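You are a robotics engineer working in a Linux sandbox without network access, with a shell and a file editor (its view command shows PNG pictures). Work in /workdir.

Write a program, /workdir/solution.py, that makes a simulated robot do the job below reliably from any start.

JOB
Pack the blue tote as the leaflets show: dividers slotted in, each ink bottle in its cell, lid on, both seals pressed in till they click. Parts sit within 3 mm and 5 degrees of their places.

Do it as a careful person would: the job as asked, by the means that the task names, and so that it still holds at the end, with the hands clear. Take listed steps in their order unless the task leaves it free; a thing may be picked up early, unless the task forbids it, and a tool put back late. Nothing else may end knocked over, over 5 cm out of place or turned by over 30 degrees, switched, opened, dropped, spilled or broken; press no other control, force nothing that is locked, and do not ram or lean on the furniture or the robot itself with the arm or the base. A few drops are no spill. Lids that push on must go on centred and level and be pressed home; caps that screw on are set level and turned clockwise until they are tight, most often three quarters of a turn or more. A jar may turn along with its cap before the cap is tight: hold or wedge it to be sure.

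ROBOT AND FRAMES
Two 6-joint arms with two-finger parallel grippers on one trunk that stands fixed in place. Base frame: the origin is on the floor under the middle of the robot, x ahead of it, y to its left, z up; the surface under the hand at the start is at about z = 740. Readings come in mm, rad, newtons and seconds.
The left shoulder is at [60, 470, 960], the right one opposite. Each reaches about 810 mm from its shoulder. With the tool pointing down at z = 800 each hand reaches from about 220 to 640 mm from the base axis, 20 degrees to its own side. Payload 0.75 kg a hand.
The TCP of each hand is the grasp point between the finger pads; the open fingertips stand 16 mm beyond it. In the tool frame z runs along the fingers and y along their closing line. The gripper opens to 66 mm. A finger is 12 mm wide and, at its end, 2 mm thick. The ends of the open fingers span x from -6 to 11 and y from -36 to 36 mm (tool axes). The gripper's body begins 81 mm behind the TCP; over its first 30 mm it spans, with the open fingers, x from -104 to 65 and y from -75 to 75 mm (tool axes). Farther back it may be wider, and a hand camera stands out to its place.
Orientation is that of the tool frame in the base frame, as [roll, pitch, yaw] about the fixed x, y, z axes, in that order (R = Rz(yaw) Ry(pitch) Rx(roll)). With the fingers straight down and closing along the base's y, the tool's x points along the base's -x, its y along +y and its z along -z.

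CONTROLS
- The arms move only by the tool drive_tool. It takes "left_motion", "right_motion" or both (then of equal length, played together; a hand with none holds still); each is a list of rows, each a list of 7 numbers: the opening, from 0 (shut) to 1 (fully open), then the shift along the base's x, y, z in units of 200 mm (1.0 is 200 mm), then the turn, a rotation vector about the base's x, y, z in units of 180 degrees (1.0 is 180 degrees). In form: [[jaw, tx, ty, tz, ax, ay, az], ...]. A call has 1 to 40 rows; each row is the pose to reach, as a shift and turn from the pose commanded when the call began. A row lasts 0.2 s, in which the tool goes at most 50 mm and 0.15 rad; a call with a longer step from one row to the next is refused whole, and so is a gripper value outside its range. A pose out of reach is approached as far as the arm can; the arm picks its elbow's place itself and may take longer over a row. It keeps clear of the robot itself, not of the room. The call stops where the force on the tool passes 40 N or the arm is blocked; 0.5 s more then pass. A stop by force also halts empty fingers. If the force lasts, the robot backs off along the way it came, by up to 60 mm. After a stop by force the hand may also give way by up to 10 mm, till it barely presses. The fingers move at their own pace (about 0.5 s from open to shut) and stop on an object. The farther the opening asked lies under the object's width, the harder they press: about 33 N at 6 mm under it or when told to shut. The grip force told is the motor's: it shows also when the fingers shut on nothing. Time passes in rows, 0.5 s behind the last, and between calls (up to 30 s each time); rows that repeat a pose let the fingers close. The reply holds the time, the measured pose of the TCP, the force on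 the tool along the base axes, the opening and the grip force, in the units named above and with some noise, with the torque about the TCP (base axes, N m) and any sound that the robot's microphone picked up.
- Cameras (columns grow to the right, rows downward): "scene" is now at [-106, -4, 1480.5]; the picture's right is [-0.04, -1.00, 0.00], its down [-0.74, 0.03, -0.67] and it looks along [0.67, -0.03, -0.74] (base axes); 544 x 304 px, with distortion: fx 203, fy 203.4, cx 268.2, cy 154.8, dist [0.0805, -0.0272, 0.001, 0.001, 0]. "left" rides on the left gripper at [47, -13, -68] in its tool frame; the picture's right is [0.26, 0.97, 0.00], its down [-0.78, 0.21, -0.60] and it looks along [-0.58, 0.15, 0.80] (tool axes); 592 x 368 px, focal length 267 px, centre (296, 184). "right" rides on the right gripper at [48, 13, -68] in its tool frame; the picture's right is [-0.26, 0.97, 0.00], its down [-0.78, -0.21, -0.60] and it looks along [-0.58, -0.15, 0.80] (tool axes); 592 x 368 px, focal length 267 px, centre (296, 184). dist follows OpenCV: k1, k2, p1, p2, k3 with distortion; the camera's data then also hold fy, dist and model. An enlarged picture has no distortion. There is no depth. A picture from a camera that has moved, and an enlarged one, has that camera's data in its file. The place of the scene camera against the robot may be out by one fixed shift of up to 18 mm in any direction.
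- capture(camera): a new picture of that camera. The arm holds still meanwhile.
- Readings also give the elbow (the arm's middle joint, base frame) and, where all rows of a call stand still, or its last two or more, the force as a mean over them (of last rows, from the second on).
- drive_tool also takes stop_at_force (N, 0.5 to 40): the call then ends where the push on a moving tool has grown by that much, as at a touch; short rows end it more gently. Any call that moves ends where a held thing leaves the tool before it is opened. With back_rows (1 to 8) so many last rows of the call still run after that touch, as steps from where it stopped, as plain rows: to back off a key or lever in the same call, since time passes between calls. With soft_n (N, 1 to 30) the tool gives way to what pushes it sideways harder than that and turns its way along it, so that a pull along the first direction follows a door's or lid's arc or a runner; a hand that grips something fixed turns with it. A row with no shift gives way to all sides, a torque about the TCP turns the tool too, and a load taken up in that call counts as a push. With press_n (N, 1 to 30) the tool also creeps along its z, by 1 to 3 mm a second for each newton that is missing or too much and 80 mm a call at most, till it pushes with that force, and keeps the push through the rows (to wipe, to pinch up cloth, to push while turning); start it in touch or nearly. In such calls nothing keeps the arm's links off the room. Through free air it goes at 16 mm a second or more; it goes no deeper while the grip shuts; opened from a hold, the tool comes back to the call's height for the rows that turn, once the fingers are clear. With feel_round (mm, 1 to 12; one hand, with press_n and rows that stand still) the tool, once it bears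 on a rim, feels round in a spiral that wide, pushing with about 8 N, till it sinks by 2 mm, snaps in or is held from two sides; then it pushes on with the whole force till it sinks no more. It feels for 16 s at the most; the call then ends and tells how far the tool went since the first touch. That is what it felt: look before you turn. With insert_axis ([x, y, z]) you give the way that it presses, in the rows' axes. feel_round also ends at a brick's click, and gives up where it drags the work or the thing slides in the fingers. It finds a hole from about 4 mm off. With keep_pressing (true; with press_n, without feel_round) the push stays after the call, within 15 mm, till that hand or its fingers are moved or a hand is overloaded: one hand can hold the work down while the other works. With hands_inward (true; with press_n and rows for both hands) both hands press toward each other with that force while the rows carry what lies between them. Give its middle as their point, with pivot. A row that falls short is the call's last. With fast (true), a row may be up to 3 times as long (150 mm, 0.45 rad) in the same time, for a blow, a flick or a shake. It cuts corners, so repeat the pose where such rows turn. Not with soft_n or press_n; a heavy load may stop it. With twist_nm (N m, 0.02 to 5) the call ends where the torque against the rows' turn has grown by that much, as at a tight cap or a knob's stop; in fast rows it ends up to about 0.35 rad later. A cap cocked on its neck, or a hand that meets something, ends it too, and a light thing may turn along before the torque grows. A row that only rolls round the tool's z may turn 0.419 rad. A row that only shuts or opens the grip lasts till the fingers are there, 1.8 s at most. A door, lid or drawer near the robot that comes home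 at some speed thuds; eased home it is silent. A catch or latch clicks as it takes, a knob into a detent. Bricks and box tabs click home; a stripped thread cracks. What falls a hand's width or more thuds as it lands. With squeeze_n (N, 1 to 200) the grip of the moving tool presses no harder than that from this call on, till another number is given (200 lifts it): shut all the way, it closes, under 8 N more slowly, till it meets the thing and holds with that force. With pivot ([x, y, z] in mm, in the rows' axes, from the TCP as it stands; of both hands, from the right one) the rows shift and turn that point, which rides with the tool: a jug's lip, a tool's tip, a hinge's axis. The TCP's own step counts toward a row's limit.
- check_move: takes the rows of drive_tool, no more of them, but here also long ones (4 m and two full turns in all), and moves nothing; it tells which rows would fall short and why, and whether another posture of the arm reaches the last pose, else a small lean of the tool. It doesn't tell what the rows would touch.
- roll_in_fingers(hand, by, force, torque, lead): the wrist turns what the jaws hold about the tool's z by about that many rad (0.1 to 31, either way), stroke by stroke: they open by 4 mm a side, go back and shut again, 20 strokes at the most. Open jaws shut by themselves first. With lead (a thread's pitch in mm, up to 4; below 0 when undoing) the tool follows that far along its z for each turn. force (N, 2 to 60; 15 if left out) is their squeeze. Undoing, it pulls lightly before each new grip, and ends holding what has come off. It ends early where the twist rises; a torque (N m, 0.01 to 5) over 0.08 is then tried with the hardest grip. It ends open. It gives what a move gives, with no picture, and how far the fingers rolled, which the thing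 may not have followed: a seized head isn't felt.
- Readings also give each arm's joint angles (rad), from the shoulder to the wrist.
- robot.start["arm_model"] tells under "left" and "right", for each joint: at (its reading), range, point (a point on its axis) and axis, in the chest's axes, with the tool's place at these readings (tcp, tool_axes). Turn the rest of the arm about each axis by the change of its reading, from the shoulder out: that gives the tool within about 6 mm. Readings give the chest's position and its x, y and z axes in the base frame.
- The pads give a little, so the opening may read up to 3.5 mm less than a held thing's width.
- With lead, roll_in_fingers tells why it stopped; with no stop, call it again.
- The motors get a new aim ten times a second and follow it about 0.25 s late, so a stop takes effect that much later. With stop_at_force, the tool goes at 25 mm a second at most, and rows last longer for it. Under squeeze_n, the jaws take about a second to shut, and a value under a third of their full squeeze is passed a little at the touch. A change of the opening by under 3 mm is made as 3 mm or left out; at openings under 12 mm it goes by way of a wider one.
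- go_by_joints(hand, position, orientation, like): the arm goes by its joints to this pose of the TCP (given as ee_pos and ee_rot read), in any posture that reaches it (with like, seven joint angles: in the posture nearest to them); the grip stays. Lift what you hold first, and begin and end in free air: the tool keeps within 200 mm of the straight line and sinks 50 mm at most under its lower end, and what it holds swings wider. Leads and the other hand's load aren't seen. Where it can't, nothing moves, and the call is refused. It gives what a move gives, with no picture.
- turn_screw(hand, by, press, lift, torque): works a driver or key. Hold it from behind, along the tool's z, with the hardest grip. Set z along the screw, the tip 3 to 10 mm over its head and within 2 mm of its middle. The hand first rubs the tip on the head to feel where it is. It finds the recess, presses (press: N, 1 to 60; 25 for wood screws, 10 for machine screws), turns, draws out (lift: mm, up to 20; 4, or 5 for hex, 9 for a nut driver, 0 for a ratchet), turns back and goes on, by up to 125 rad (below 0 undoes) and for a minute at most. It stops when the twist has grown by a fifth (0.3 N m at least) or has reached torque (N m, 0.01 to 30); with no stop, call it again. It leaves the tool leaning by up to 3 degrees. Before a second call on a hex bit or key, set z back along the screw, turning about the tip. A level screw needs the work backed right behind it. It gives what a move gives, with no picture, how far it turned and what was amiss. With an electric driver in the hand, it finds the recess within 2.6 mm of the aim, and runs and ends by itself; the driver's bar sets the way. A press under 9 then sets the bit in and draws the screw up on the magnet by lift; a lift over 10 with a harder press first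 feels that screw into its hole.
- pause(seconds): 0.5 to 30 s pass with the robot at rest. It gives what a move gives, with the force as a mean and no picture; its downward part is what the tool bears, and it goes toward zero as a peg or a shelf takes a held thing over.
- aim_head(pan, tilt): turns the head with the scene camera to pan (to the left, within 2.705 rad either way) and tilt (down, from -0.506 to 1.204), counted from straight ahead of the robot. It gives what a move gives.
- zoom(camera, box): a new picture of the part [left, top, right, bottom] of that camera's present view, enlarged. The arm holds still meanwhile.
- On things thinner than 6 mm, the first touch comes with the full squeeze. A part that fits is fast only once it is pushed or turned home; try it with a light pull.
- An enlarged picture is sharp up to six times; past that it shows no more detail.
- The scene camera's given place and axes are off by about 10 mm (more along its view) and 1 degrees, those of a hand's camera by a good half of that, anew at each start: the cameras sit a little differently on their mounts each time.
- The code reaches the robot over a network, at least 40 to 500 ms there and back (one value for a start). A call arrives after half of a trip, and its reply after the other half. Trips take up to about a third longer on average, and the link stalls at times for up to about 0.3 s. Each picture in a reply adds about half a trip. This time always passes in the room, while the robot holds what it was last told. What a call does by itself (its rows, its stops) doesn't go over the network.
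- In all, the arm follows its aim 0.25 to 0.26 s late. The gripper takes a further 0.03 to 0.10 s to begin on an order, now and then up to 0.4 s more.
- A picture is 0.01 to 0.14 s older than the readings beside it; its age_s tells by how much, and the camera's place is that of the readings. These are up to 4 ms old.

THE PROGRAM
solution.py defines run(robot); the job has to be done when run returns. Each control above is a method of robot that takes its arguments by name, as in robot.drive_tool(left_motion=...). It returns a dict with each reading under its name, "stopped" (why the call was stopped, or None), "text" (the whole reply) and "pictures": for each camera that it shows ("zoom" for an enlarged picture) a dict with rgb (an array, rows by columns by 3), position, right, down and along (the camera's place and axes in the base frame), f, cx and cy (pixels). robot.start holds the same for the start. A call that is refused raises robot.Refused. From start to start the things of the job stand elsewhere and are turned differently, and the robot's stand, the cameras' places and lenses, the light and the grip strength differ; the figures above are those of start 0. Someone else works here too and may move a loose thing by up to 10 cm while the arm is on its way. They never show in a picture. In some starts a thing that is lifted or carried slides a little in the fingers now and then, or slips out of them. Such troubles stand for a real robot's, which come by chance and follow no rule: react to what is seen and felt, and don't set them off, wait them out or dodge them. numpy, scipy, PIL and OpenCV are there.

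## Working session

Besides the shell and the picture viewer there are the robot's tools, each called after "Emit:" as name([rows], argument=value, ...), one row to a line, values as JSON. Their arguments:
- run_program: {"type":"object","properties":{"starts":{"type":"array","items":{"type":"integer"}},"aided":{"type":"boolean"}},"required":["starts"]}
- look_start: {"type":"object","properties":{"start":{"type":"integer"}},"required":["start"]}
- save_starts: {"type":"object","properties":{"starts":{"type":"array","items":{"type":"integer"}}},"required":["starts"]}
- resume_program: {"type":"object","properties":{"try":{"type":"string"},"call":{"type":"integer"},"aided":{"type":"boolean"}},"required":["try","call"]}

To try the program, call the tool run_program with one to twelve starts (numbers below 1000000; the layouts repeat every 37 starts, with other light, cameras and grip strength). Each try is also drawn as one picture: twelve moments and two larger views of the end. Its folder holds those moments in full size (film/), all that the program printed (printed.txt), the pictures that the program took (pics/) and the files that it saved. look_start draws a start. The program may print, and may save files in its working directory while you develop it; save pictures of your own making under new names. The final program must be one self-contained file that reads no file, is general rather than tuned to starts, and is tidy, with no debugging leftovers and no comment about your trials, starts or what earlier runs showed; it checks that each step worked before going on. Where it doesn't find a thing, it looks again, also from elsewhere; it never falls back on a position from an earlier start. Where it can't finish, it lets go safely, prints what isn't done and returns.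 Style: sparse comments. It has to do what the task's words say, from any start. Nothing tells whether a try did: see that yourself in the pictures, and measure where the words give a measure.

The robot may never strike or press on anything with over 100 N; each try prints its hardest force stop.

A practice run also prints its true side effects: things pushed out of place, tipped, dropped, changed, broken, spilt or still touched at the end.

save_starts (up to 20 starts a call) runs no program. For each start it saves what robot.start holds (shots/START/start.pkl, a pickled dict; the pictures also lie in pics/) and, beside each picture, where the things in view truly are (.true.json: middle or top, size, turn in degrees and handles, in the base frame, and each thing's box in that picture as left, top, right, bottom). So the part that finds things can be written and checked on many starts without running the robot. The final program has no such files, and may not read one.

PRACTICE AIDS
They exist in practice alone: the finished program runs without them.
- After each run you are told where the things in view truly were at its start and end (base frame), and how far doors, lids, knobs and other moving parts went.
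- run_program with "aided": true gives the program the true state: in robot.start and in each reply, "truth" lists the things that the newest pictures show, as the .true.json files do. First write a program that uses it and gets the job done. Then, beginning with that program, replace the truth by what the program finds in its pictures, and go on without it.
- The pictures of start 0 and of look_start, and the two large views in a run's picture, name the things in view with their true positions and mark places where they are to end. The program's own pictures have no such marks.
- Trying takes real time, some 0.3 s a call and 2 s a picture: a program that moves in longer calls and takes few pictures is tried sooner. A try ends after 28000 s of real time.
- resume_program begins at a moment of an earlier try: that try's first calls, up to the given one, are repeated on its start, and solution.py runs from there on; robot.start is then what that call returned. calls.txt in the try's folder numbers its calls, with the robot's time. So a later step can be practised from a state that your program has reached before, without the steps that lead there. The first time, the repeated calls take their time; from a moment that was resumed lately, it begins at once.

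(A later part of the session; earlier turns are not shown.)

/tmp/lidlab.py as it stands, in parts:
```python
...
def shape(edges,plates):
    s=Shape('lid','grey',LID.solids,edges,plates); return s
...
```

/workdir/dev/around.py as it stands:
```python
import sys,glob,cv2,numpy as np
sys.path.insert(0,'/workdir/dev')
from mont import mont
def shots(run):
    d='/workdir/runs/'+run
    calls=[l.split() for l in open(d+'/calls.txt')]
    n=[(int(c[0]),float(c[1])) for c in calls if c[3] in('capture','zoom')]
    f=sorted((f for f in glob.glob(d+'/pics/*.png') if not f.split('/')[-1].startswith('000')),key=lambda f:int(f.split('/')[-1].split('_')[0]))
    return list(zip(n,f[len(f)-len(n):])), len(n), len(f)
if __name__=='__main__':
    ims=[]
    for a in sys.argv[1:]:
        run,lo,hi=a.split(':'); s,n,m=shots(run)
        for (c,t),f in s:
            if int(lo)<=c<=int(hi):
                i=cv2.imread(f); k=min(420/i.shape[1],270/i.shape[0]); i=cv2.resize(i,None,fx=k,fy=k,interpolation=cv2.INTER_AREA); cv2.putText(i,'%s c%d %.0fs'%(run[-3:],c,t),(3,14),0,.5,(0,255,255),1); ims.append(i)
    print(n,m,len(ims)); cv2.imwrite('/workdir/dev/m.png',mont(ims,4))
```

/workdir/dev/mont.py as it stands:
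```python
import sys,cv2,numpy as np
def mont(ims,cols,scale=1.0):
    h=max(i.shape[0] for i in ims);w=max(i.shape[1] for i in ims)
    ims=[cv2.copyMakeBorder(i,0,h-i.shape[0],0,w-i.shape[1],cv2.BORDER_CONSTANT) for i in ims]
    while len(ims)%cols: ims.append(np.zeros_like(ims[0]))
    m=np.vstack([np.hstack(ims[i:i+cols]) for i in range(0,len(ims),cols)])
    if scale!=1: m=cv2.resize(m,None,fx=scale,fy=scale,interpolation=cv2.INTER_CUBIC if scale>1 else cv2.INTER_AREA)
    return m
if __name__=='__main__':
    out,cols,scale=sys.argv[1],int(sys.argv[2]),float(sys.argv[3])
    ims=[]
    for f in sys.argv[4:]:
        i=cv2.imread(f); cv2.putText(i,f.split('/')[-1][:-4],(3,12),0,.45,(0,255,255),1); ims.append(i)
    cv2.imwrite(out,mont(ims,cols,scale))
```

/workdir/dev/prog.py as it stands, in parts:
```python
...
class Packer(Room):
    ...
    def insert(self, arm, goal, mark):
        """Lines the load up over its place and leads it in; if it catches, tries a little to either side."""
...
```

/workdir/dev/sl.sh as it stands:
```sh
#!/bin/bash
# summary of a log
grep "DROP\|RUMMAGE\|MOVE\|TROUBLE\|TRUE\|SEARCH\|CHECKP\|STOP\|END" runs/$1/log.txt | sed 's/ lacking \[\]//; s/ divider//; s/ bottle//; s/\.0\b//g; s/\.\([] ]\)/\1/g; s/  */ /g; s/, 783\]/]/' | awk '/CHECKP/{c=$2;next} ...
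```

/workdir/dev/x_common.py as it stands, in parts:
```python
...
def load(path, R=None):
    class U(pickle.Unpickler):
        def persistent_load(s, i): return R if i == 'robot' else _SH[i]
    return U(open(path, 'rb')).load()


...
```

Emit:
run_program(starts=[567,568,569,570,571,572,573,574,575,576,577,578])

```text
start 567: the program ran to its end; ended at 1527 s after 989 calls; force stops 0; side effects: none; picture: runs/045_start567/film.png
truly, at the start (base frame, mm): blue tote middle [532.0, -106.0, 783.0], turned 100.0 degrees; long divider middle [401.0, -50.0, 774.0], turned -90.0 degrees; short divider middle [365.0, 28.0, 774.0], turned -90.0 degrees; short divider middle [365.0, -128.0, 774.0], turned -90.0 degrees; short divider middle [329.0, 28.0, 774.0], turned -90.0 degrees; red ink bottle middle [521.0, 313.0, 776.0], turned -130.0 degrees; black ink bottle middle [324.0, 257.0, 776.0], turned 78.0 degrees; yellow ink bottle middle [654.0, 158.0, 776.0], turned 97.0 degrees; green ink bottle middle [332.0, 370.0, 776.0], turned 67.0 degrees; green ink bottle middle [460.0, 122.0, 776.0], turned -95.0 degrees; yellow ink bottle middle [423.0, 361.0, 776.0], turned 25.0 degrees; black ink bottle middle [614.0, 342.0, 776.0], turned -128.0 degrees; red ink bottle middle [376.0, 180.0, 776.0], turned 98.0 degrees; grey tote lid middle [510.0, -442.0, 757.0], turned 159.0 degrees; orange seal middle [288.0, -26.0, 749.0], turned -148.0 degrees; orange seal middle [302.0, -280.0, 749.0], turned 111.0 degrees
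truly, at the end (base frame, mm): blue tote middle [513.0, 125.0, 783.0], turned 83.0 degrees; grey tote lid middle [514.0, 126.0, 837.0], turned -97.0 degrees; orange seal middle [532.0, 271.0, 830.0], turned 81.0 degrees; orange seal middle [494.0, -20.0, 830.0], turned -63.0 degrees; seal holder middle [365.0, -255.0, 751.0], turned -90.0 degrees
the tote is packed and sealed

start 568: the program ran to its end; ended at 2070 s after 1097 calls; force stops 0; side effects: none; picture: runs/045_start568/film.png
truly, at the start (base frame, mm): blue tote middle [520.0, -173.0, 783.0], turned -88.0 degrees; long divider middle [393.0, -132.0, 774.0], turned -86.0 degrees; short divider middle [351.0, -57.0, 774.0], turned -86.0 degrees; short divider middle [363.0, -213.0, 774.0], turned -86.0 degrees; short divider middle [315.0, -60.0, 774.0], turned -86.0 degrees; red ink bottle middle [405.0, 78.0, 776.0], turned 26.0 degrees; black ink bottle middle [321.0, 100.0, 776.0], turned 115.0 degrees; yellow ink bottle middle [508.0, 179.0, 776.0], turned -99.0 degrees; green ink bottle middle [653.0, 178.0, 776.0], turned 175.0 degrees; green ink bottle middle [498.0, 291.0, 776.0], turned 45.0 degrees; yellow ink bottle middle [404.0, 186.0, 776.0], turned 94.0 degrees; black ink bottle middle [658.0, 263.0, 776.0], turned 25.0 degrees; red ink bottle middle [534.0, 77.0, 776.0], turned -102.0 degrees; grey tote lid middle [496.0, -594.0, 757.0], turned 169.0 degrees; orange seal middle [300.0, -433.0, 749.0], turned 67.0 degrees; divider rack middle [357.0, -135.0, 751.0], turned -86.0 degrees
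truly, at the end (base frame, mm): blue tote middle [501.0, 59.0, 783.0], turned -98.0 degrees; grey tote lid middle [500.0, 60.0, 837.0], turned 82.0 degrees; orange seal middle [522.0, 204.0, 830.0], turned 22.0 degrees; orange seal middle [479.0, -87.0, 830.0], turned -67.0 degrees; seal holder middle [365.0, -355.0, 751.0], turned -90.0 degrees; divider rack middle [356.0, -135.0, 751.0], turned -86.0 degrees
the tote is packed and sealed

start 569: the program ran to its end; ended at 1580 s after 1020 calls; force stops 0; side effects: none; picture: runs/045_start569/film.png
truly, at the start (base frame, mm): blue tote middle [529.0, -151.0, 783.0], turned 99.0 degrees; long divider middle [372.0, -61.0, 774.0], turned -89.0 degrees; short divider middle [334.0, 16.0, 774.0], turned -89.0 degrees; short divider middle [337.0, -140.0, 774.0], turned -89.0 degrees; short divider middle [298.0, 15.0, 774.0], turned -89.0 degrees; red ink bottle middle [403.0, 444.0, 776.0], turned -7.0 degrees; black ink bottle middle [295.0, 169.0, 776.0], turned 85.0 degrees; yellow ink bottle middle [459.0, 224.0, 776.0], turned 108.0 degrees; green ink bottle middle [373.0, 300.0, 776.0], turned 173.0 degrees; green ink bottle middle [516.0, 344.0, 776.0], turned -33.0 degrees; yellow ink bottle middle [297.0, 255.0, 776.0], turned 91.0 degrees; black ink bottle middle [485.0, 83.0, 776.0], turned -25.0 degrees; red ink bottle middle [387.0, 146.0, 776.0], turned -86.0 degrees; grey tote lid middle [461.0, -488.0, 757.0], turned -165.0 degrees; orange seal middle [352.0, -307.0, 749.0], turned -51.0 degrees; orange seal middle [302.0, -325.0, 749.0], turned -169.0 degrees
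truly, at the end (base frame, mm): blue tote middle [483.0, 77.0, 783.0], turned 81.0 degrees; grey tote lid middle [484.0, 78.0, 837.0], turned 81.0 degrees; orange seal middle [505.0, 223.0, 830.0], turned 72.0 degrees; orange seal middle [461.0, -68.0, 830.0], turned -50.0 degrees; seal holder middle [315.0, -255.0, 751.0], turned -90.0 degrees; leaflet middle [701.0, 256.0, 873.0], turned -89.0 degrees
the tote is packed and sealed

start 570: the program ran to its end; ended at 1874 s after 1025 calls; force stops 0; side effects: none; picture: runs/045_start570/film.png
truly, at the start (base frame, mm): blue tote middle [470.0, -200.0, 783.0], turned -96.0 degrees; long divider middle [351.0, -200.0, 774.0], turned -90.0 degrees; short divider middle [315.0, -122.0, 774.0], turned -90.0 degrees; short divider middle [315.0, -278.0, 774.0], turned -90.0 degrees; short divider middle [279.0, -122.0, 774.0], turned -90.0 degrees; red ink bottle middle [614.0, 82.0, 776.0], turned 31.0 degrees; black ink bottle middle [367.0, 101.0, 776.0], turned -61.0 degrees; yellow ink bottle middle [449.0, 28.0, 776.0], turned 4.0 degrees; green ink bottle middle [373.0, 194.0, 776.0], turned 92.0 degrees; green ink bottle middle [476.0, 184.0, 776.0], turned -174.0 degrees; yellow ink bottle middle [370.0, 298.0, 776.0], turned -107.0 degrees; black ink bottle middle [624.0, -118.0, 776.0], turned -8.0 degrees; red ink bottle middle [300.0, -3.0, 776.0], turned 80.0 degrees; grey tote lid middle [446.0, -535.0, 757.0], turned 6.0 degrees; orange seal middle [294.0, -372.0, 749.0], turned -172.0 degrees; orange seal middle [592.0, -281.0, 749.0], turned -131.0 degrees
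truly, at the end (base frame, mm): blue tote middle [471.0, 55.0, 783.0], turned -99.0 degrees; grey tote lid middle [470.0, 55.0, 837.0], turned -99.0 degrees; orange seal middle [492.0, 201.0, 830.0], turned 71.0 degrees; orange seal middle [449.0, -90.0, 830.0], turned -84.0 degrees; seal holder middle [315.0, -405.0, 751.0], turned -90.0 degrees; divider rack middle [315.0, -200.0, 751.0], turned -90.0 degrees
the tote is packed and sealed

start 571: the program ran to its end; ended at 1872 s after 1167 calls; force stops 0; side effects: none; picture: runs/045_start571/film.png
truly, at the start (base frame, mm): blue tote middle [540.0, -50.0, 783.0], turned -90.0 degrees; long divider middle [388.0, -44.0, 774.0], turned -87.0 degrees; short divider middle [348.0, 32.0, 774.0], turned -87.0 degrees; short divider middle [356.0, -124.0, 774.0], turned -87.0 degrees; short divider middle [312.0, 30.0, 774.0], turned -87.0 degrees; red ink bottle middle [488.0, 368.0, 776.0], turned 12.0 degrees; black ink bottle middle [324.0, 165.0, 776.0], turned 41.0 degrees; yellow ink bottle middle [664.0, 137.0, 776.0], turned -67.0 degrees; green ink bottle middle [464.0, 280.0, 776.0], turned -80.0 degrees; green ink bottle middle [538.0, 181.0, 776.0], turned -39.0 degrees; yellow ink bottle middle [558.0, 280.0, 776.0], turned 157.0 degrees; black ink bottle middle [664.0, 239.0, 776.0], turned 6.0 degrees; red ink bottle middle [445.0, 180.0, 776.0], turned 34.0 degrees; grey tote lid middle [552.0, -415.0, 757.0], turned 71.0 degrees; orange seal middle [354.0, -405.0, 749.0], turned -92.0 degrees; orange seal middle [438.0, -137.0, 749.0], turned 62.0 degrees
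truly, at the end (base frame, mm): blue tote middle [488.0, 41.0, 783.0], turned -90.0 degrees; grey tote lid middle [488.0, 41.0, 837.0], turned -90.0 degrees; orange seal middle [488.0, -106.0, 830.0], turned -72.0 degrees; orange seal middle [489.0, 188.0, 830.0], turned 68.0 degrees; seal holder middle [365.0, -255.0, 751.0], turned -90.0 degrees
the tote is packed and sealed

start 572: the program ran to its end; ended at 1530 s after 934 calls; force stops 0; side effects: none; picture: runs/045_start572/film.png
truly, at the start (base frame, mm): blue tote middle [528.0, 57.0, 783.0], turned -85.0 degrees; long divider middle [392.0, 54.0, 774.0], turned -86.0 degrees; short divider middle [350.0, 129.0, 774.0], turned -86.0 degrees; short divider middle [362.0, -26.0, 774.0], turned -86.0 degrees; short divider middle [315.0, 126.0, 774.0], turned -86.0 degrees; red ink bottle middle [330.0, 441.0, 776.0], turned -118.0 degrees; black ink bottle middle [352.0, 311.0, 776.0], turned -109.0 degrees; yellow ink bottle middle [660.0, 162.0, 776.0], turned -16.0 degrees; green ink bottle middle [444.0, 351.0, 776.0], turned -32.0 degrees; green ink bottle middle [523.0, 325.0, 776.0], turned -87.0 degrees; yellow ink bottle middle [627.0, 431.0, 776.0], turned -70.0 degrees; black ink bottle middle [667.0, 312.0, 776.0], turned -142.0 degrees; red ink bottle middle [436.0, 269.0, 776.0], turned -3.0 degrees; grey tote lid middle [509.0, -364.0, 757.0], turned 38.0 degrees; orange seal middle [596.0, -172.0, 749.0], turned -136.0 degrees; orange seal middle [311.0, -242.0, 749.0], turned 99.0 degrees
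truly, at the end (base frame, mm): blue tote middle [521.0, 76.0, 783.0], turned -99.0 degrees; grey tote lid middle [521.0, 75.0, 837.0], turned 81.0 degrees; orange seal middle [498.0, -70.0, 830.0], turned -83.0 degrees; orange seal middle [544.0, 221.0, 830.0], turned 96.0 degrees; seal holder middle [365.0, -155.0, 751.0], turned -90.0 degrees
the tote is packed and sealed

start 573: the program ran to its end; ended at 1664 s after 1046 calls; force stops 0; side effects: none; picture: runs/045_start573/film.png
truly, at the start (base frame, mm): blue tote middle [481.0, -73.0, 783.0], turned 89.0 degrees; long divider middle [351.0, 36.0, 774.0], turned -96.0 degrees; short divider middle [324.0, 118.0, 774.0], turned -96.0 degrees; short divider middle [306.0, -37.0, 774.0], turned -96.0 degrees; short divider middle [288.0, 122.0, 774.0], turned -96.0 degrees; red ink bottle middle [430.0, 404.0, 776.0], turned 68.0 degrees; black ink bottle middle [447.0, 180.0, 776.0], turned -179.0 degrees; yellow ink bottle middle [611.0, 163.0, 776.0], turned 147.0 degrees; green ink bottle middle [576.0, 456.0, 776.0], turned 137.0 degrees; green ink bottle middle [624.0, 61.0, 776.0], turned -43.0 degrees; yellow ink bottle middle [336.0, 464.0, 776.0], turned -109.0 degrees; black ink bottle middle [444.0, 272.0, 776.0], turned -111.0 degrees; red ink bottle middle [363.0, 272.0, 776.0], turned 174.0 degrees; grey tote lid middle [423.0, -426.0, 757.0], turned -22.0 degrees; orange seal middle [239.0, -224.0, 749.0], turned 122.0 degrees; orange seal middle [350.0, -147.0, 749.0], turned -14.0 degrees
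truly, at the end (base frame, mm): blue tote middle [462.0, 36.0, 783.0], turned 82.0 degrees; grey tote lid middle [461.0, 37.0, 837.0], turned -98.0 degrees; orange seal middle [441.0, -109.0, 830.0], turned -156.0 degrees; orange seal middle [483.0, 182.0, 830.0], turned 92.0 degrees; seal holder middle [315.0, -230.0, 751.0], turned -88.0 degrees
the tote is packed and sealed

start 574: the program ran to its end; ended at 1520 s after 959 calls; force stops 0; side effects: none; picture: runs/045_start574/film.png
truly, at the start (base frame, mm): blue tote middle [535.0, 6.0, 783.0], turned -100.0 degrees; long divider middle [386.0, 66.0, 774.0], turned -93.0 degrees; short divider middle [355.0, 146.0, 774.0], turned -93.0 degrees; short divider middle [346.0, -10.0, 774.0], turned -93.0 degrees; short divider middle [319.0, 148.0, 774.0], turned -93.0 degrees; red ink bottle middle [525.0, 392.0, 776.0], turned -82.0 degrees; black ink bottle middle [324.0, 301.0, 776.0], turned 57.0 degrees; yellow ink bottle middle [524.0, 471.0, 776.0], turned 16.0 degrees; green ink bottle middle [444.0, 331.0, 776.0], turned -45.0 degrees; green ink bottle middle [660.0, 263.0, 776.0], turned 50.0 degrees; yellow ink bottle middle [348.0, 423.0, 776.0], turned -168.0 degrees; black ink bottle middle [459.0, 226.0, 776.0], turned 19.0 degrees; red ink bottle middle [436.0, 450.0, 776.0], turned 114.0 degrees; grey tote lid middle [524.0, -376.0, 757.0], turned 178.0 degrees; orange seal middle [375.0, -208.0, 749.0], turned 147.0 degrees; orange seal middle [308.0, -272.0, 749.0], turned -3.0 degrees
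truly, at the end (base frame, mm): blue tote middle [493.0, 41.0, 783.0], turned -98.0 degrees; grey tote lid middle [492.0, 40.0, 837.0], turned 82.0 degrees; orange seal middle [514.0, 186.0, 830.0], turned 80.0 degrees; orange seal middle [473.0, -105.0, 830.0], turned -69.0 degrees; seal holder middle [365.0, -154.0, 751.0], turned -90.0 degrees
the tote is packed and sealed

start 575: the program ran to its end; ended at 1545 s after 954 calls; force stops 0; side effects: none; picture: runs/045_start575/film.png
truly, at the start (base frame, mm): blue tote middle [564.0, 1.0, 783.0], turned 75.0 degrees; long divider middle [397.0, -20.0, 774.0], turned -98.0 degrees; short divider middle [372.0, 63.0, 774.0], turned -98.0 degrees; short divider middle [351.0, -92.0, 774.0], turned -98.0 degrees; short divider middle [337.0, 67.0, 774.0], turned -98.0 degrees; red ink bottle middle [661.0, 261.0, 776.0], turned -109.0 degrees; black ink bottle middle [332.0, 283.0, 776.0], turned -60.0 degrees; yellow ink bottle middle [507.0, 253.0, 776.0], turned 168.0 degrees; green ink bottle middle [419.0, 337.0, 776.0], turned -91.0 degrees; green ink bottle middle [466.0, 415.0, 776.0], turned -97.0 degrees; yellow ink bottle middle [428.0, 494.0, 776.0], turned 22.0 degrees; black ink bottle middle [578.0, 344.0, 776.0], turned 4.0 degrees; red ink bottle middle [420.0, 234.0, 776.0], turned 9.0 degrees; grey tote lid middle [438.0, -439.0, 757.0], turned -71.0 degrees; orange seal middle [645.0, -206.0, 749.0], turned -160.0 degrees; orange seal middle [471.0, -235.0, 749.0], turned -5.0 degrees
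truly, at the end (base frame, mm): blue tote middle [508.0, 66.0, 783.0], turned 83.0 degrees; grey tote lid middle [508.0, 66.0, 837.0], turned -97.0 degrees; orange seal middle [489.0, -80.0, 830.0], turned 154.0 degrees; orange seal middle [526.0, 211.0, 830.0], turned -173.0 degrees; seal holder middle [365.0, -205.0, 751.0], turned -90.0 degrees
the tote is packed and sealed

start 576: the program ran to its end; ended at 1655 s after 984 calls; force stops 0; side effects: none; picture: runs/045_start576/film.png
truly, at the start (base frame, mm): blue tote middle [499.0, 41.0, 783.0], turned -92.0 degrees; long divider middle [361.0, 67.0, 774.0], turned -91.0 degrees; short divider middle [326.0, 145.0, 774.0], turned -91.0 degrees; short divider middle [323.0, -11.0, 774.0], turned -91.0 degrees; short divider middle [290.0, 146.0, 774.0], turned -91.0 degrees; red ink bottle middle [475.0, 296.0, 776.0], turned 50.0 degrees; black ink bottle middle [288.0, 285.0, 776.0], turned -89.0 degrees; yellow ink bottle middle [611.0, 284.0, 776.0], turned -86.0 degrees; green ink bottle middle [456.0, 396.0, 776.0], turned -4.0 degrees; green ink bottle middle [396.0, 483.0, 776.0], turned -167.0 degrees; yellow ink bottle middle [355.0, 387.0, 776.0], turned -100.0 degrees; black ink bottle middle [614.0, 406.0, 776.0], turned -70.0 degrees; red ink bottle middle [369.0, 304.0, 776.0], turned 157.0 degrees; grey tote lid middle [466.0, -376.0, 757.0], turned 92.0 degrees; orange seal middle [286.0, -123.0, 749.0], turned -22.0 degrees; orange seal middle [293.0, -243.0, 749.0], turned -10.0 degrees
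truly, at the end (base frame, mm): blue tote middle [474.0, 99.0, 783.0], turned -99.0 degrees; grey tote lid middle [473.0, 98.0, 837.0], turned -99.0 degrees; orange seal middle [497.0, 244.0, 830.0], turned 5.0 degrees; orange seal middle [451.0, -46.0, 830.0], turned -85.0 degrees; seal holder middle [315.0, -155.0, 751.0], turned -90.0 degrees
trying again: the red bottle is not where it was
the tote is packed and sealed

start 577: the program ran to its end; ended at 1450 s after 858 calls; force stops 0; side effects: none; picture: runs/045_start577/film.png
truly, at the start (base frame, mm): blue tote middle [490.0, -50.0, 783.0], turned -90.0 degrees; long divider middle [351.0, -50.0, 774.0], turned -90.0 degrees; short divider middle [315.0, 28.0, 774.0], turned -90.0 degrees; short divider middle [315.0, -128.0, 774.0], turned -90.0 degrees; short divider middle [279.0, 28.0, 774.0], turned -90.0 degrees; red ink bottle middle [613.0, 150.0, 776.0], turned -125.0 degrees; black ink bottle middle [314.0, 259.0, 776.0], turned -89.0 degrees; yellow ink bottle middle [598.0, 252.0, 776.0], turned -12.0 degrees; green ink bottle middle [482.0, 204.0, 776.0], turned -96.0 degrees; green ink bottle middle [499.0, 371.0, 776.0], turned -81.0 degrees; yellow ink bottle middle [281.0, 389.0, 776.0], turned 3.0 degrees; black ink bottle middle [336.0, 161.0, 776.0], turned 129.0 degrees; red ink bottle middle [421.0, 375.0, 776.0], turned 101.0 degrees; grey tote lid middle [531.0, -427.0, 757.0], turned 77.0 degrees; orange seal middle [390.0, -213.0, 749.0], turned 102.0 degrees; orange seal middle [268.0, -359.0, 749.0], turned -59.0 degrees
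truly, at the end (base frame, mm): blue tote middle [458.0, 19.0, 783.0], turned -82.0 degrees; grey tote lid middle [458.0, 20.0, 837.0], turned -82.0 degrees; orange seal middle [438.0, 165.0, 830.0], turned 37.0 degrees; orange seal middle [478.0, -126.0, 830.0], turned -70.0 degrees; seal holder middle [315.0, -255.0, 751.0], turned -90.0 degrees
the tote is packed and sealed

start 578: the program ran to its end; ended at 1367 s after 892 calls; force stops 0; side effects: none; picture: runs/045_start578/film.png
truly, at the start (base frame, mm): blue tote middle [497.0, 72.0, 783.0], turned 90.0 degrees; long divider middle [373.0, 54.0, 774.0], turned -89.0 degrees; short divider middle [336.0, 132.0, 774.0], turned -89.0 degrees; short divider middle [339.0, -24.0, 774.0], turned -89.0 degrees; short divider middle [300.0, 131.0, 774.0], turned -89.0 degrees; red ink bottle middle [622.0, 143.0, 776.0], turned 22.0 degrees; black ink bottle middle [321.0, 376.0, 776.0], turned 35.0 degrees; yellow ink bottle middle [599.0, 346.0, 776.0], turned 91.0 degrees; green ink bottle middle [454.0, 406.0, 776.0], turned -133.0 degrees; green ink bottle middle [521.0, 313.0, 776.0], turned -71.0 degrees; yellow ink bottle middle [340.0, 489.0, 776.0], turned -129.0 degrees; black ink bottle middle [558.0, 442.0, 776.0], turned 126.0 degrees; red ink bottle middle [419.0, 289.0, 776.0], turned -109.0 degrees; grey tote lid middle [448.0, -291.0, 757.0], turned -2.0 degrees; orange seal middle [476.0, -153.0, 749.0], turned 116.0 degrees; orange seal middle [604.0, -164.0, 749.0], turned -122.0 degrees
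truly, at the end (base frame, mm): blue tote middle [474.0, 95.0, 783.0], turned 89.0 degrees; grey tote lid middle [474.0, 95.0, 837.0], turned 89.0 degrees; orange seal middle [477.0, 242.0, 830.0], turned 55.0 degrees; orange seal middle [471.0, -52.0, 830.0], turned -80.0 degrees; seal holder middle [315.0, -155.0, 751.0], turned -90.0 degrees
the tote is packed and sealed
```

```bash
cd /workdir && python dev/measure.py 045
```

```text
045_start567 t=1186 views 2 tote [491.  65.] g0.8 g1.0 y0.8 y1.8 b0.7 b0.4 r1.5 r0.9 | moved after 45 | dividers t=451 1.5(z+0.4) 3.4(z+0.5) 0.7(z+0.4) 1.7(z-1.4)
045_start568 t=1711 views 2 tote [495.  43.] g1.1 g0.9 y1.3 y0.5 b0.8 b0.6 r0.3 r0.8 | moved after 21 | dividers t=582 0.3(z+0.1) 1.4(z-1.3) 2.2(z+0.6) 2.9(z+0.1)
045_start569 t=1189 views 2 tote [465.  23.] g1.4 g0.8 y1.1 y1.0 b2.1 b0.8 r1.3 r0.7 | moved after 47 | dividers t=461 2.2(z-2.2) 3.4(z+0.5) 2.2(z+0.6) 3.2(z+0.2)
045_start570 t=1510 views 1 tote [454.  46.] g1.0 g0.6 y1.4 y0.8 b1.0 b0.7 r1.5 r0.7 | moved after 22 | dividers t=542 1.3(z-0.1) 3.1(z-1.0) 2.2(z-1.3) 2.5(z-0.5)
045_start571 t=1560 views 2 tote [487.  27.] g1.3 g0.5 y0.9 y2.1 b0.9 b1.3 r2.3 r0.9 | moved after 21 | dividers t=600 2.6(z-2.5) 3.3(z+0.9) 3.3(z+0.7) 3.1(z+0.9)
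045_start572 t=1225 views 3 tote [506.  63.] g0.7 g0.9 y0.9 y1.0 b0.7 b0.6 r0.7 r0.9 | moved after 24 | dividers t=511 0.4(z+0.2) 0.9(z+0.4) 3.2(z+0.1) 1.9(z-1.8)
045_start573 t=1375 views 3 tote [474.  44.] g0.6 g0.2 y1.4 y0.6 b0.7 b1.0 r1.8 r0.7 | moved after 22 | dividers t=489 0.8(z-0.0) 3.3(z+0.2) 3.4(z+0.2) 3.3(z+0.2)
045_start574 t=1199 views 2 tote [479.  40.] g0.8 g0.5 y1.0 y0.4 b0.8 b0.9 r1.0 r0.5 | moved after 23 | dividers t=545 0.9(z+0.5) 2.4(z-1.3) 2.4(z-0.4) 2.4(z-1.6)
045_start575 t=1236 views 2 tote [497.  61.] g1.2 g1.8 y1.1 y0.9 b1.5 b0.8 r0.5 r0.8 | moved after 21 | dividers t=582 1.1(z+0.5) 2.1(z+0.2) 0.4(z+0.3) 0.3(z+0.3)
045_start576 t=1340 views 1 tote [457. 106.] g1.4 g0.3 y1.7 y1.1 b1.3 b1.4 r1.1 r0.9 | moved after 22 | dividers t=569 2.7(z-1.3) 2.3(z-2.2) 2.3(z-2.0) 0.4(z+0.3)
045_start577 t=1166 views 2 tote [467.  24.] g1.2 g1.3 y2.1 y1.0 b0.6 b1.0 r0.7 r1.2 | moved after 23 | dividers t=526 1.3(z+0.3) 0.5(z+0.3) 0.6(z+0.4) 3.5(z+0.4)
045_start578 t=1094 views 1 tote [487.  88.] g0.5 g0.4 y1.2 y0.2 b0.8 b0.7 r0.4 r0.7 | moved after 21 | dividers t=459 3.3(z-0.7) 0.4(z+0.3) 0.9(z-0.8) 1.8(z-1.8)
```

View /workdir/dev/m.png

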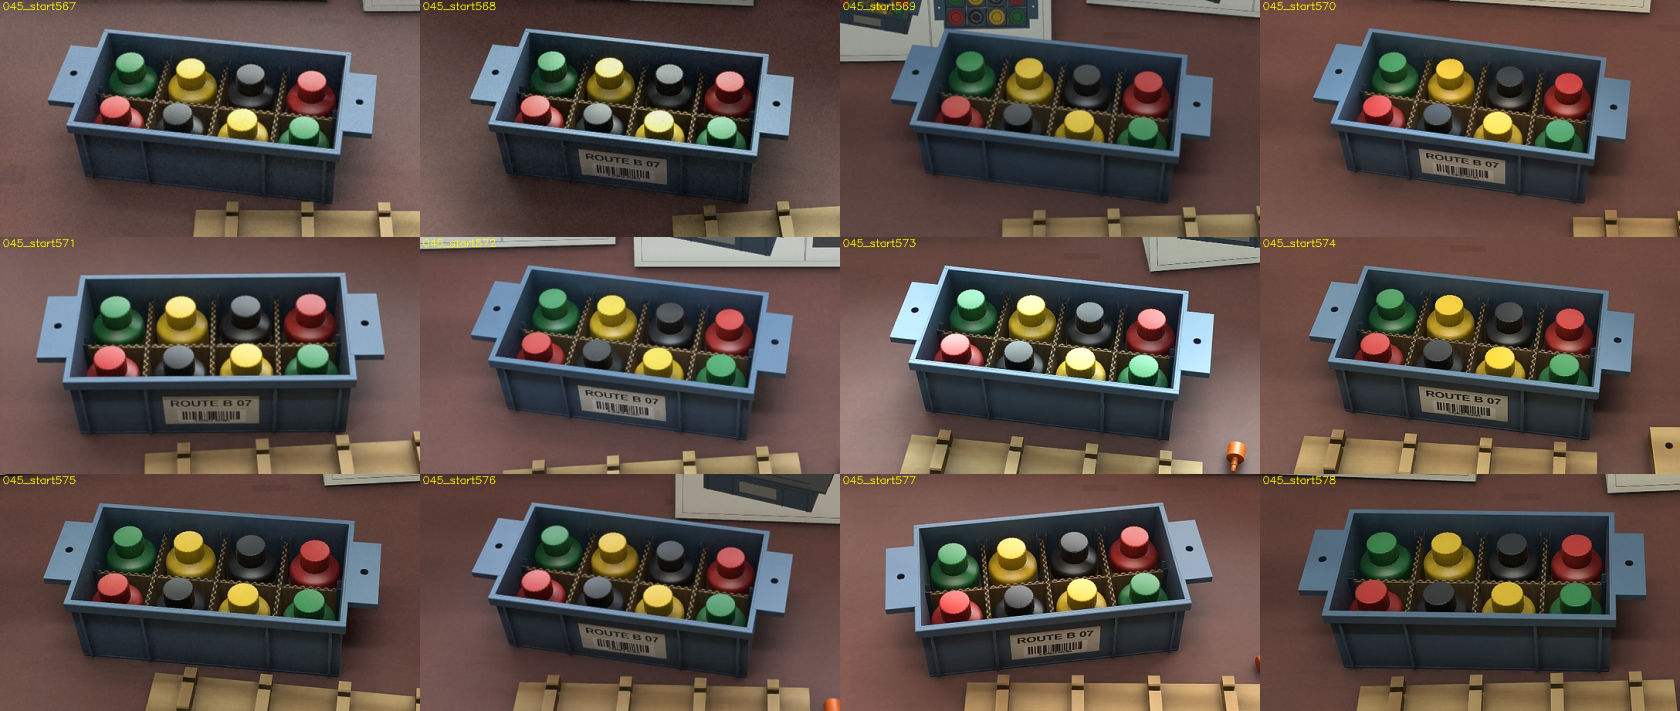

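```bash
cd /workdir && cat > dev/over.py <<'E'
import sys,json,cv2,numpy as np
sys.path.insert(0,'/workdir/dev')
from around import shots
from mont import mont
ims=[]
for a in sys.argv[1:]:
    run,t0,t1=a.split(':'); S,_,_=shots(run); prev=None
    for k,((c,t),f) in enumerate(S):
        j=json.load(open(f[:-3]+'json'))
        if float(t0)<t<float(t1) and j['position'][2]>1400 and (prev is None or t-prev>6):
            prev=t; i=cv2.imread(f); s=min(330/i.shape[1],190/i.shape[0]); i=cv2.resize(i,None,fx=s,fy=s,interpolation=cv2.INTER_AREA); cv2.putText(i,'%s c%d %.0fs'%(run[-3:],c,t),(3,14),0,.5,(0,255,255),1); ims.append(i)
print(len(ims)); cv2.imwrite('/workdir/dev/m.png',mont(ims,5))
E
python dev/over.py 045_start567:1180:1530 045_start569:1180:1580
```

```text
40
```

View /workdir/dev/m.png

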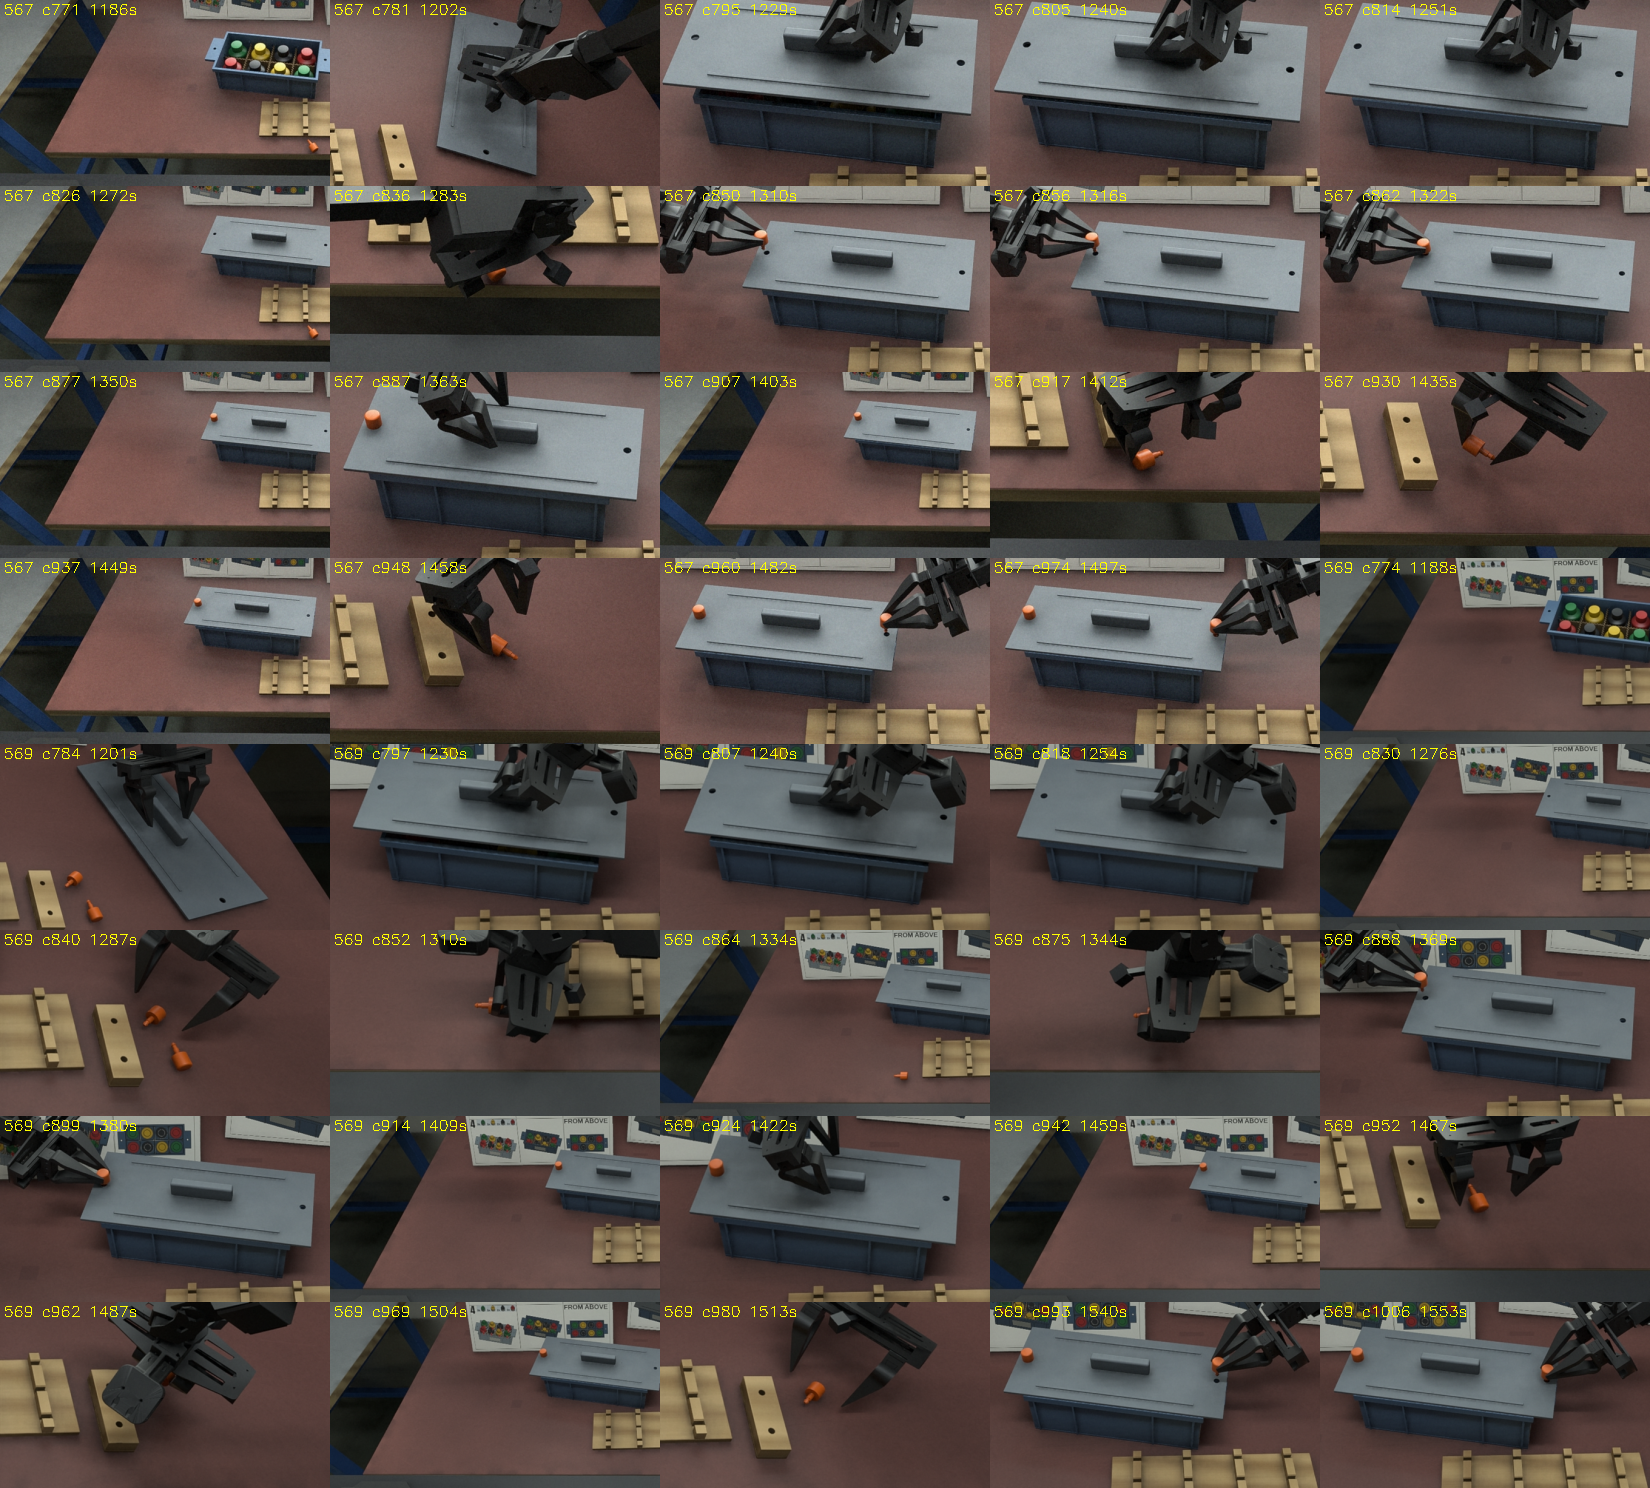

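```bash
cd /workdir && cat dev/offplan2.py | head -70; cat dev/x_common.py | head -60; dev/sl.sh 043_start512 | tail -22
```

```text
import sys,os,time; os.chdir('/workdir'); sys.path.insert(0,'dev')
from draw import *
from offplan import world,TB
def top(T,title=''):
    im=np.full((330,720,3),40,np.uint8)
    COL={'blue':(200,100,0),'card':(80,160,200),'grey':(150,150,150),'green':(0,200,0),'yellow':(0,220,220),'black':(90,90,90),'red':(0,0,220),'orange':(0,128,255),None:(60,60,60)}
    for t in T:
        for s in t.shape.solids:
            P=apply(t.pose,s.corners); uv=np.c_[360-P[:,1]/2,(830-P[:,0])/2]
            cv2.polylines(im,[cv2.convexHull(uv.astype(np.int32))],True,COL[t.shape.colour],1)
    for y in range(-600,601,200): cv2.putText(im,str(y),(int(360-y/2)-10,325),0,.35,(255,255,255))
    for x in range(300,801,100): cv2.putText(im,str(x),(0,int((830-x)/2)+3),0,.35,(255,255,255))
    cv2.putText(im,title,(40,12),0,.45,(0,255,255)); return im
def play(s):
    T=world(s,np.random.default_rng(s)); t0=time.time(); log=[]; left=[]
    for n in range(45):
        P=Planner(T,TB)
        if not P.todo: break
        dump(T,'/tmp/plan_%d_%d.pkl'%(s,n)); m=P.next(left)
        if not m: log.append('STUCK %s'%[PLACES[k][1].name for k in P.now]); dump(T,'/tmp/stuck_%d.pkl'%s); break
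        t=m.thing
        if isinstance(m,Push): t.pose=shifted(t.pose,m.step*(1-5/norm(m.step))); log.append('PUSH'); continue
        left=left+[P.tote.pose] if t is P.top else [] if m.place is not None else left
        if t.shape is LID and t.place is not None: m.goal=m.goal@inv(PLACES[t.place][2]); t=P.tote
        t.pose=m.goal; t.place=m.place; t.group=TOTE if t.place is not None or t.shape is TOTE else None
        if t.shape is TOTE:
            for o in T:
                if o.place is not None: o.pose=t.pose@PLACES[o.place][2]
            log.append('T(%d,%d,%d)'%(*t.pose[:2,3],yaw_of(t.pose)/DEG))
        else: log.append(m.hand[0].upper()+t.name[:2]+('%.0f'%m.cost if m.place is not None else '^' if m.goal[2,3]>800 else '~'))
    print(s,len(log),' '.join(log),'%.0fs'%(time.time()-t0),flush=True)
if __name__=='__main__':
    for s in eval(sys.argv[1]): play(s)
import types, sys, copyreg
_m = types.ModuleType('prog'); _m.__dict__.update(globals()); sys.modules['prog'] = _m
for _c in list(globals().values()):
    if isinstance(_c, type) and _c.__module__ == __name__: _c.__module__ = 'prog'
_SH = {s.name: s for s in [TOTE, SEAL, LID, RACK, HOLDER, LONG, SHORT, TRUNK, FOREARM] + list(BOTTLE.values())}


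class _P(pickle.Pickler):
    def persistent_id(s, o):
        if isinstance(o, Shape) and _SH.get(o.name) is o: return o.name
        if type(o).__name__ == 'Rec': return 'robot'


def dump(o, path):
    with open(path, 'wb') as f: _P(f).dump(o)


def load(path, R=None):
    class U(pickle.Unpickler):
        def persistent_load(s, i): return R if i == 'robot' else _SH[i]
    return U(open(path, 'rb')).load()


def cube(c, r):
    return np.asarray(c, float) + np.array(list(itertools.product((-r, r), repeat=3)))


def checkpoint(room):
    R = room.robot
    n = R.base + len([1 for l in R.log if not isinstance(l[2], str)])
    last = room.last
    for v in last or []: v.maps = {}
    dump(room, 'room%d.pkl' % n)
    return n


def restore(R, run, n):
    import glob
    R.base = n
    return load(glob.glob('/workdir/runs/%s/room%d.pkl' % (run, n))[0], R)


KEY = {'rack': 'rack', 'holder': 'holder', 'lid': 'lid', 'tote': 'blue', 'seal': 'orange'}


def true_of(R, t):
    key, c = KEY.get(t.name, t.name.split()[0]), apply(t.pose, t.shape.middle)
    near = [o for o in R.truth or [] if key in o['name'] and not (key == 'orange' and 'holder' in o['name'])]
    return min(near, key=lambda o: norm(np.array(o['centre']) - c)) if near else None


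def compare(room, R):
    """errors of the world model against the newest truth"""
    out = []
    for t in room.things:
        o = true_of(R, t)
        if o: out.append('%s%s' % (t.name[:3], (apply(t.pose, t.shape.middle) - o['centre']).round().astype(int)))
    return ' '.join(out)
907 MOVE left yellow [511 148]->[509 151] place 7 cost 0.3 tilt 9,8 cpu 2 => [ 0.5 -0.9 -0.3] tilt 0 yaw 22 tote [537, 189] -89
964 MOVE left yellow [575 214]->[574 215] place 6 cost 0.4 tilt 17,16 cpu 2 => [ 1.4 -1.1 -0.3] tilt 0 yaw 25 tote [537, 189] -89
1024 MOVE left black [576 150]->[574 152] place 8 cost 0.6 tilt 23,23 cpu 2 => [ 0.4 -1 -0.3] tilt 0 yaw 37 tote [537, 189] -89
1076 MOVE left green [576 278]->[573 280] place 4 cost 0.8 tilt 16,17 cpu 1 => [-1.1 -0.2 -0.3] tilt 0 yaw -3 tote [537, 190] -89
1122 MOVE left tote [541 183]->[ 550 -140] place None cost 4.4 tilt 44,45 cpu 6 => [-2 5 0] tilt 0 yaw 0 tote [548, -135] -89
1160 TROUBLE audit green True
1160 TROUBLE audit green True
1160 TROUBLE audit yellow True
1160 TROUBLE audit red True
1160 TROUBLE audit red True
1160 TROUBLE audit black True
1160 MOVE right yellow [ 517 -175]->[ 515 -174] place 7 cost 0.4 tilt 8,8 cpu 4 => [-0.4 0.1 -0.3] tilt 0 yaw -6 tote [548, -135] -89
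1214 MOVE right black [ 582 -175]->[ 580 -174] place 8 cost 0.8 tilt 23,23 cpu 3 => [-0.6 0.1 -0.3] tilt 0 yaw -7 tote [548, -135] -89
1265 MOVE right red [ 583 -240]->[ 580 -238] place 10 cost 0.9 tilt 24,24 cpu 1 => [-0.1 1.2 -0.3] tilt 0 yaw 27 tote [548, -135] -89
1324 MOVE right green [ 518 -242]->[ 515 -238] place 5 cost 1.2 tilt 9,8 cpu 1 => [-0.9 0.2 -0.3] tilt 0 yaw 22 tote [548, -136] -89
1374 MOVE right red [513 -48]->[514 -46] place 11 cost 2.2 tilt 17,16 cpu 1 => [-0.9 -0.2 -0.3] tilt 0 yaw -2 tote [547, -136] -89
1434 MOVE right green [583 -46]->[579 -46] place 4 cost 3.8 tilt 30,30 cpu 1 => [-0.1 -0.2 -0.3] tilt 0 yaw -23 tote [548, -136] -89
1501 MOVE right lid [ 537 -449]->[ 547 -142] place 12 cost 0.6 tilt 17,17 cpu 3 => [-0 -1 0] tilt 0 yaw 0 tote [547, -136] -89
1554 MOVE right seal [ 375 -479]->[ 546 -289] place 14 cost 2 tilt 30,59 cpu 1 => [-0 0.6 0 ] tilt 0 yaw 15 tote [548, -136] -89
1608 MOVE right lid [ 547 -141]->[ 550 -180] place None cost 0.7 tilt 26,26 cpu 1 => [-1 -1 0] tilt 0 yaw 0 tote [551, -175] -90
1637 MOVE right seal [ 382 -288]->[552 -35] place 13 cost 2.4 tilt 30,59 cpu 1 => [0 1 0] tilt 0 yaw 4 tote [552, -175] -90
1637 END 0 2947.6 cpu 170.997093815
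```

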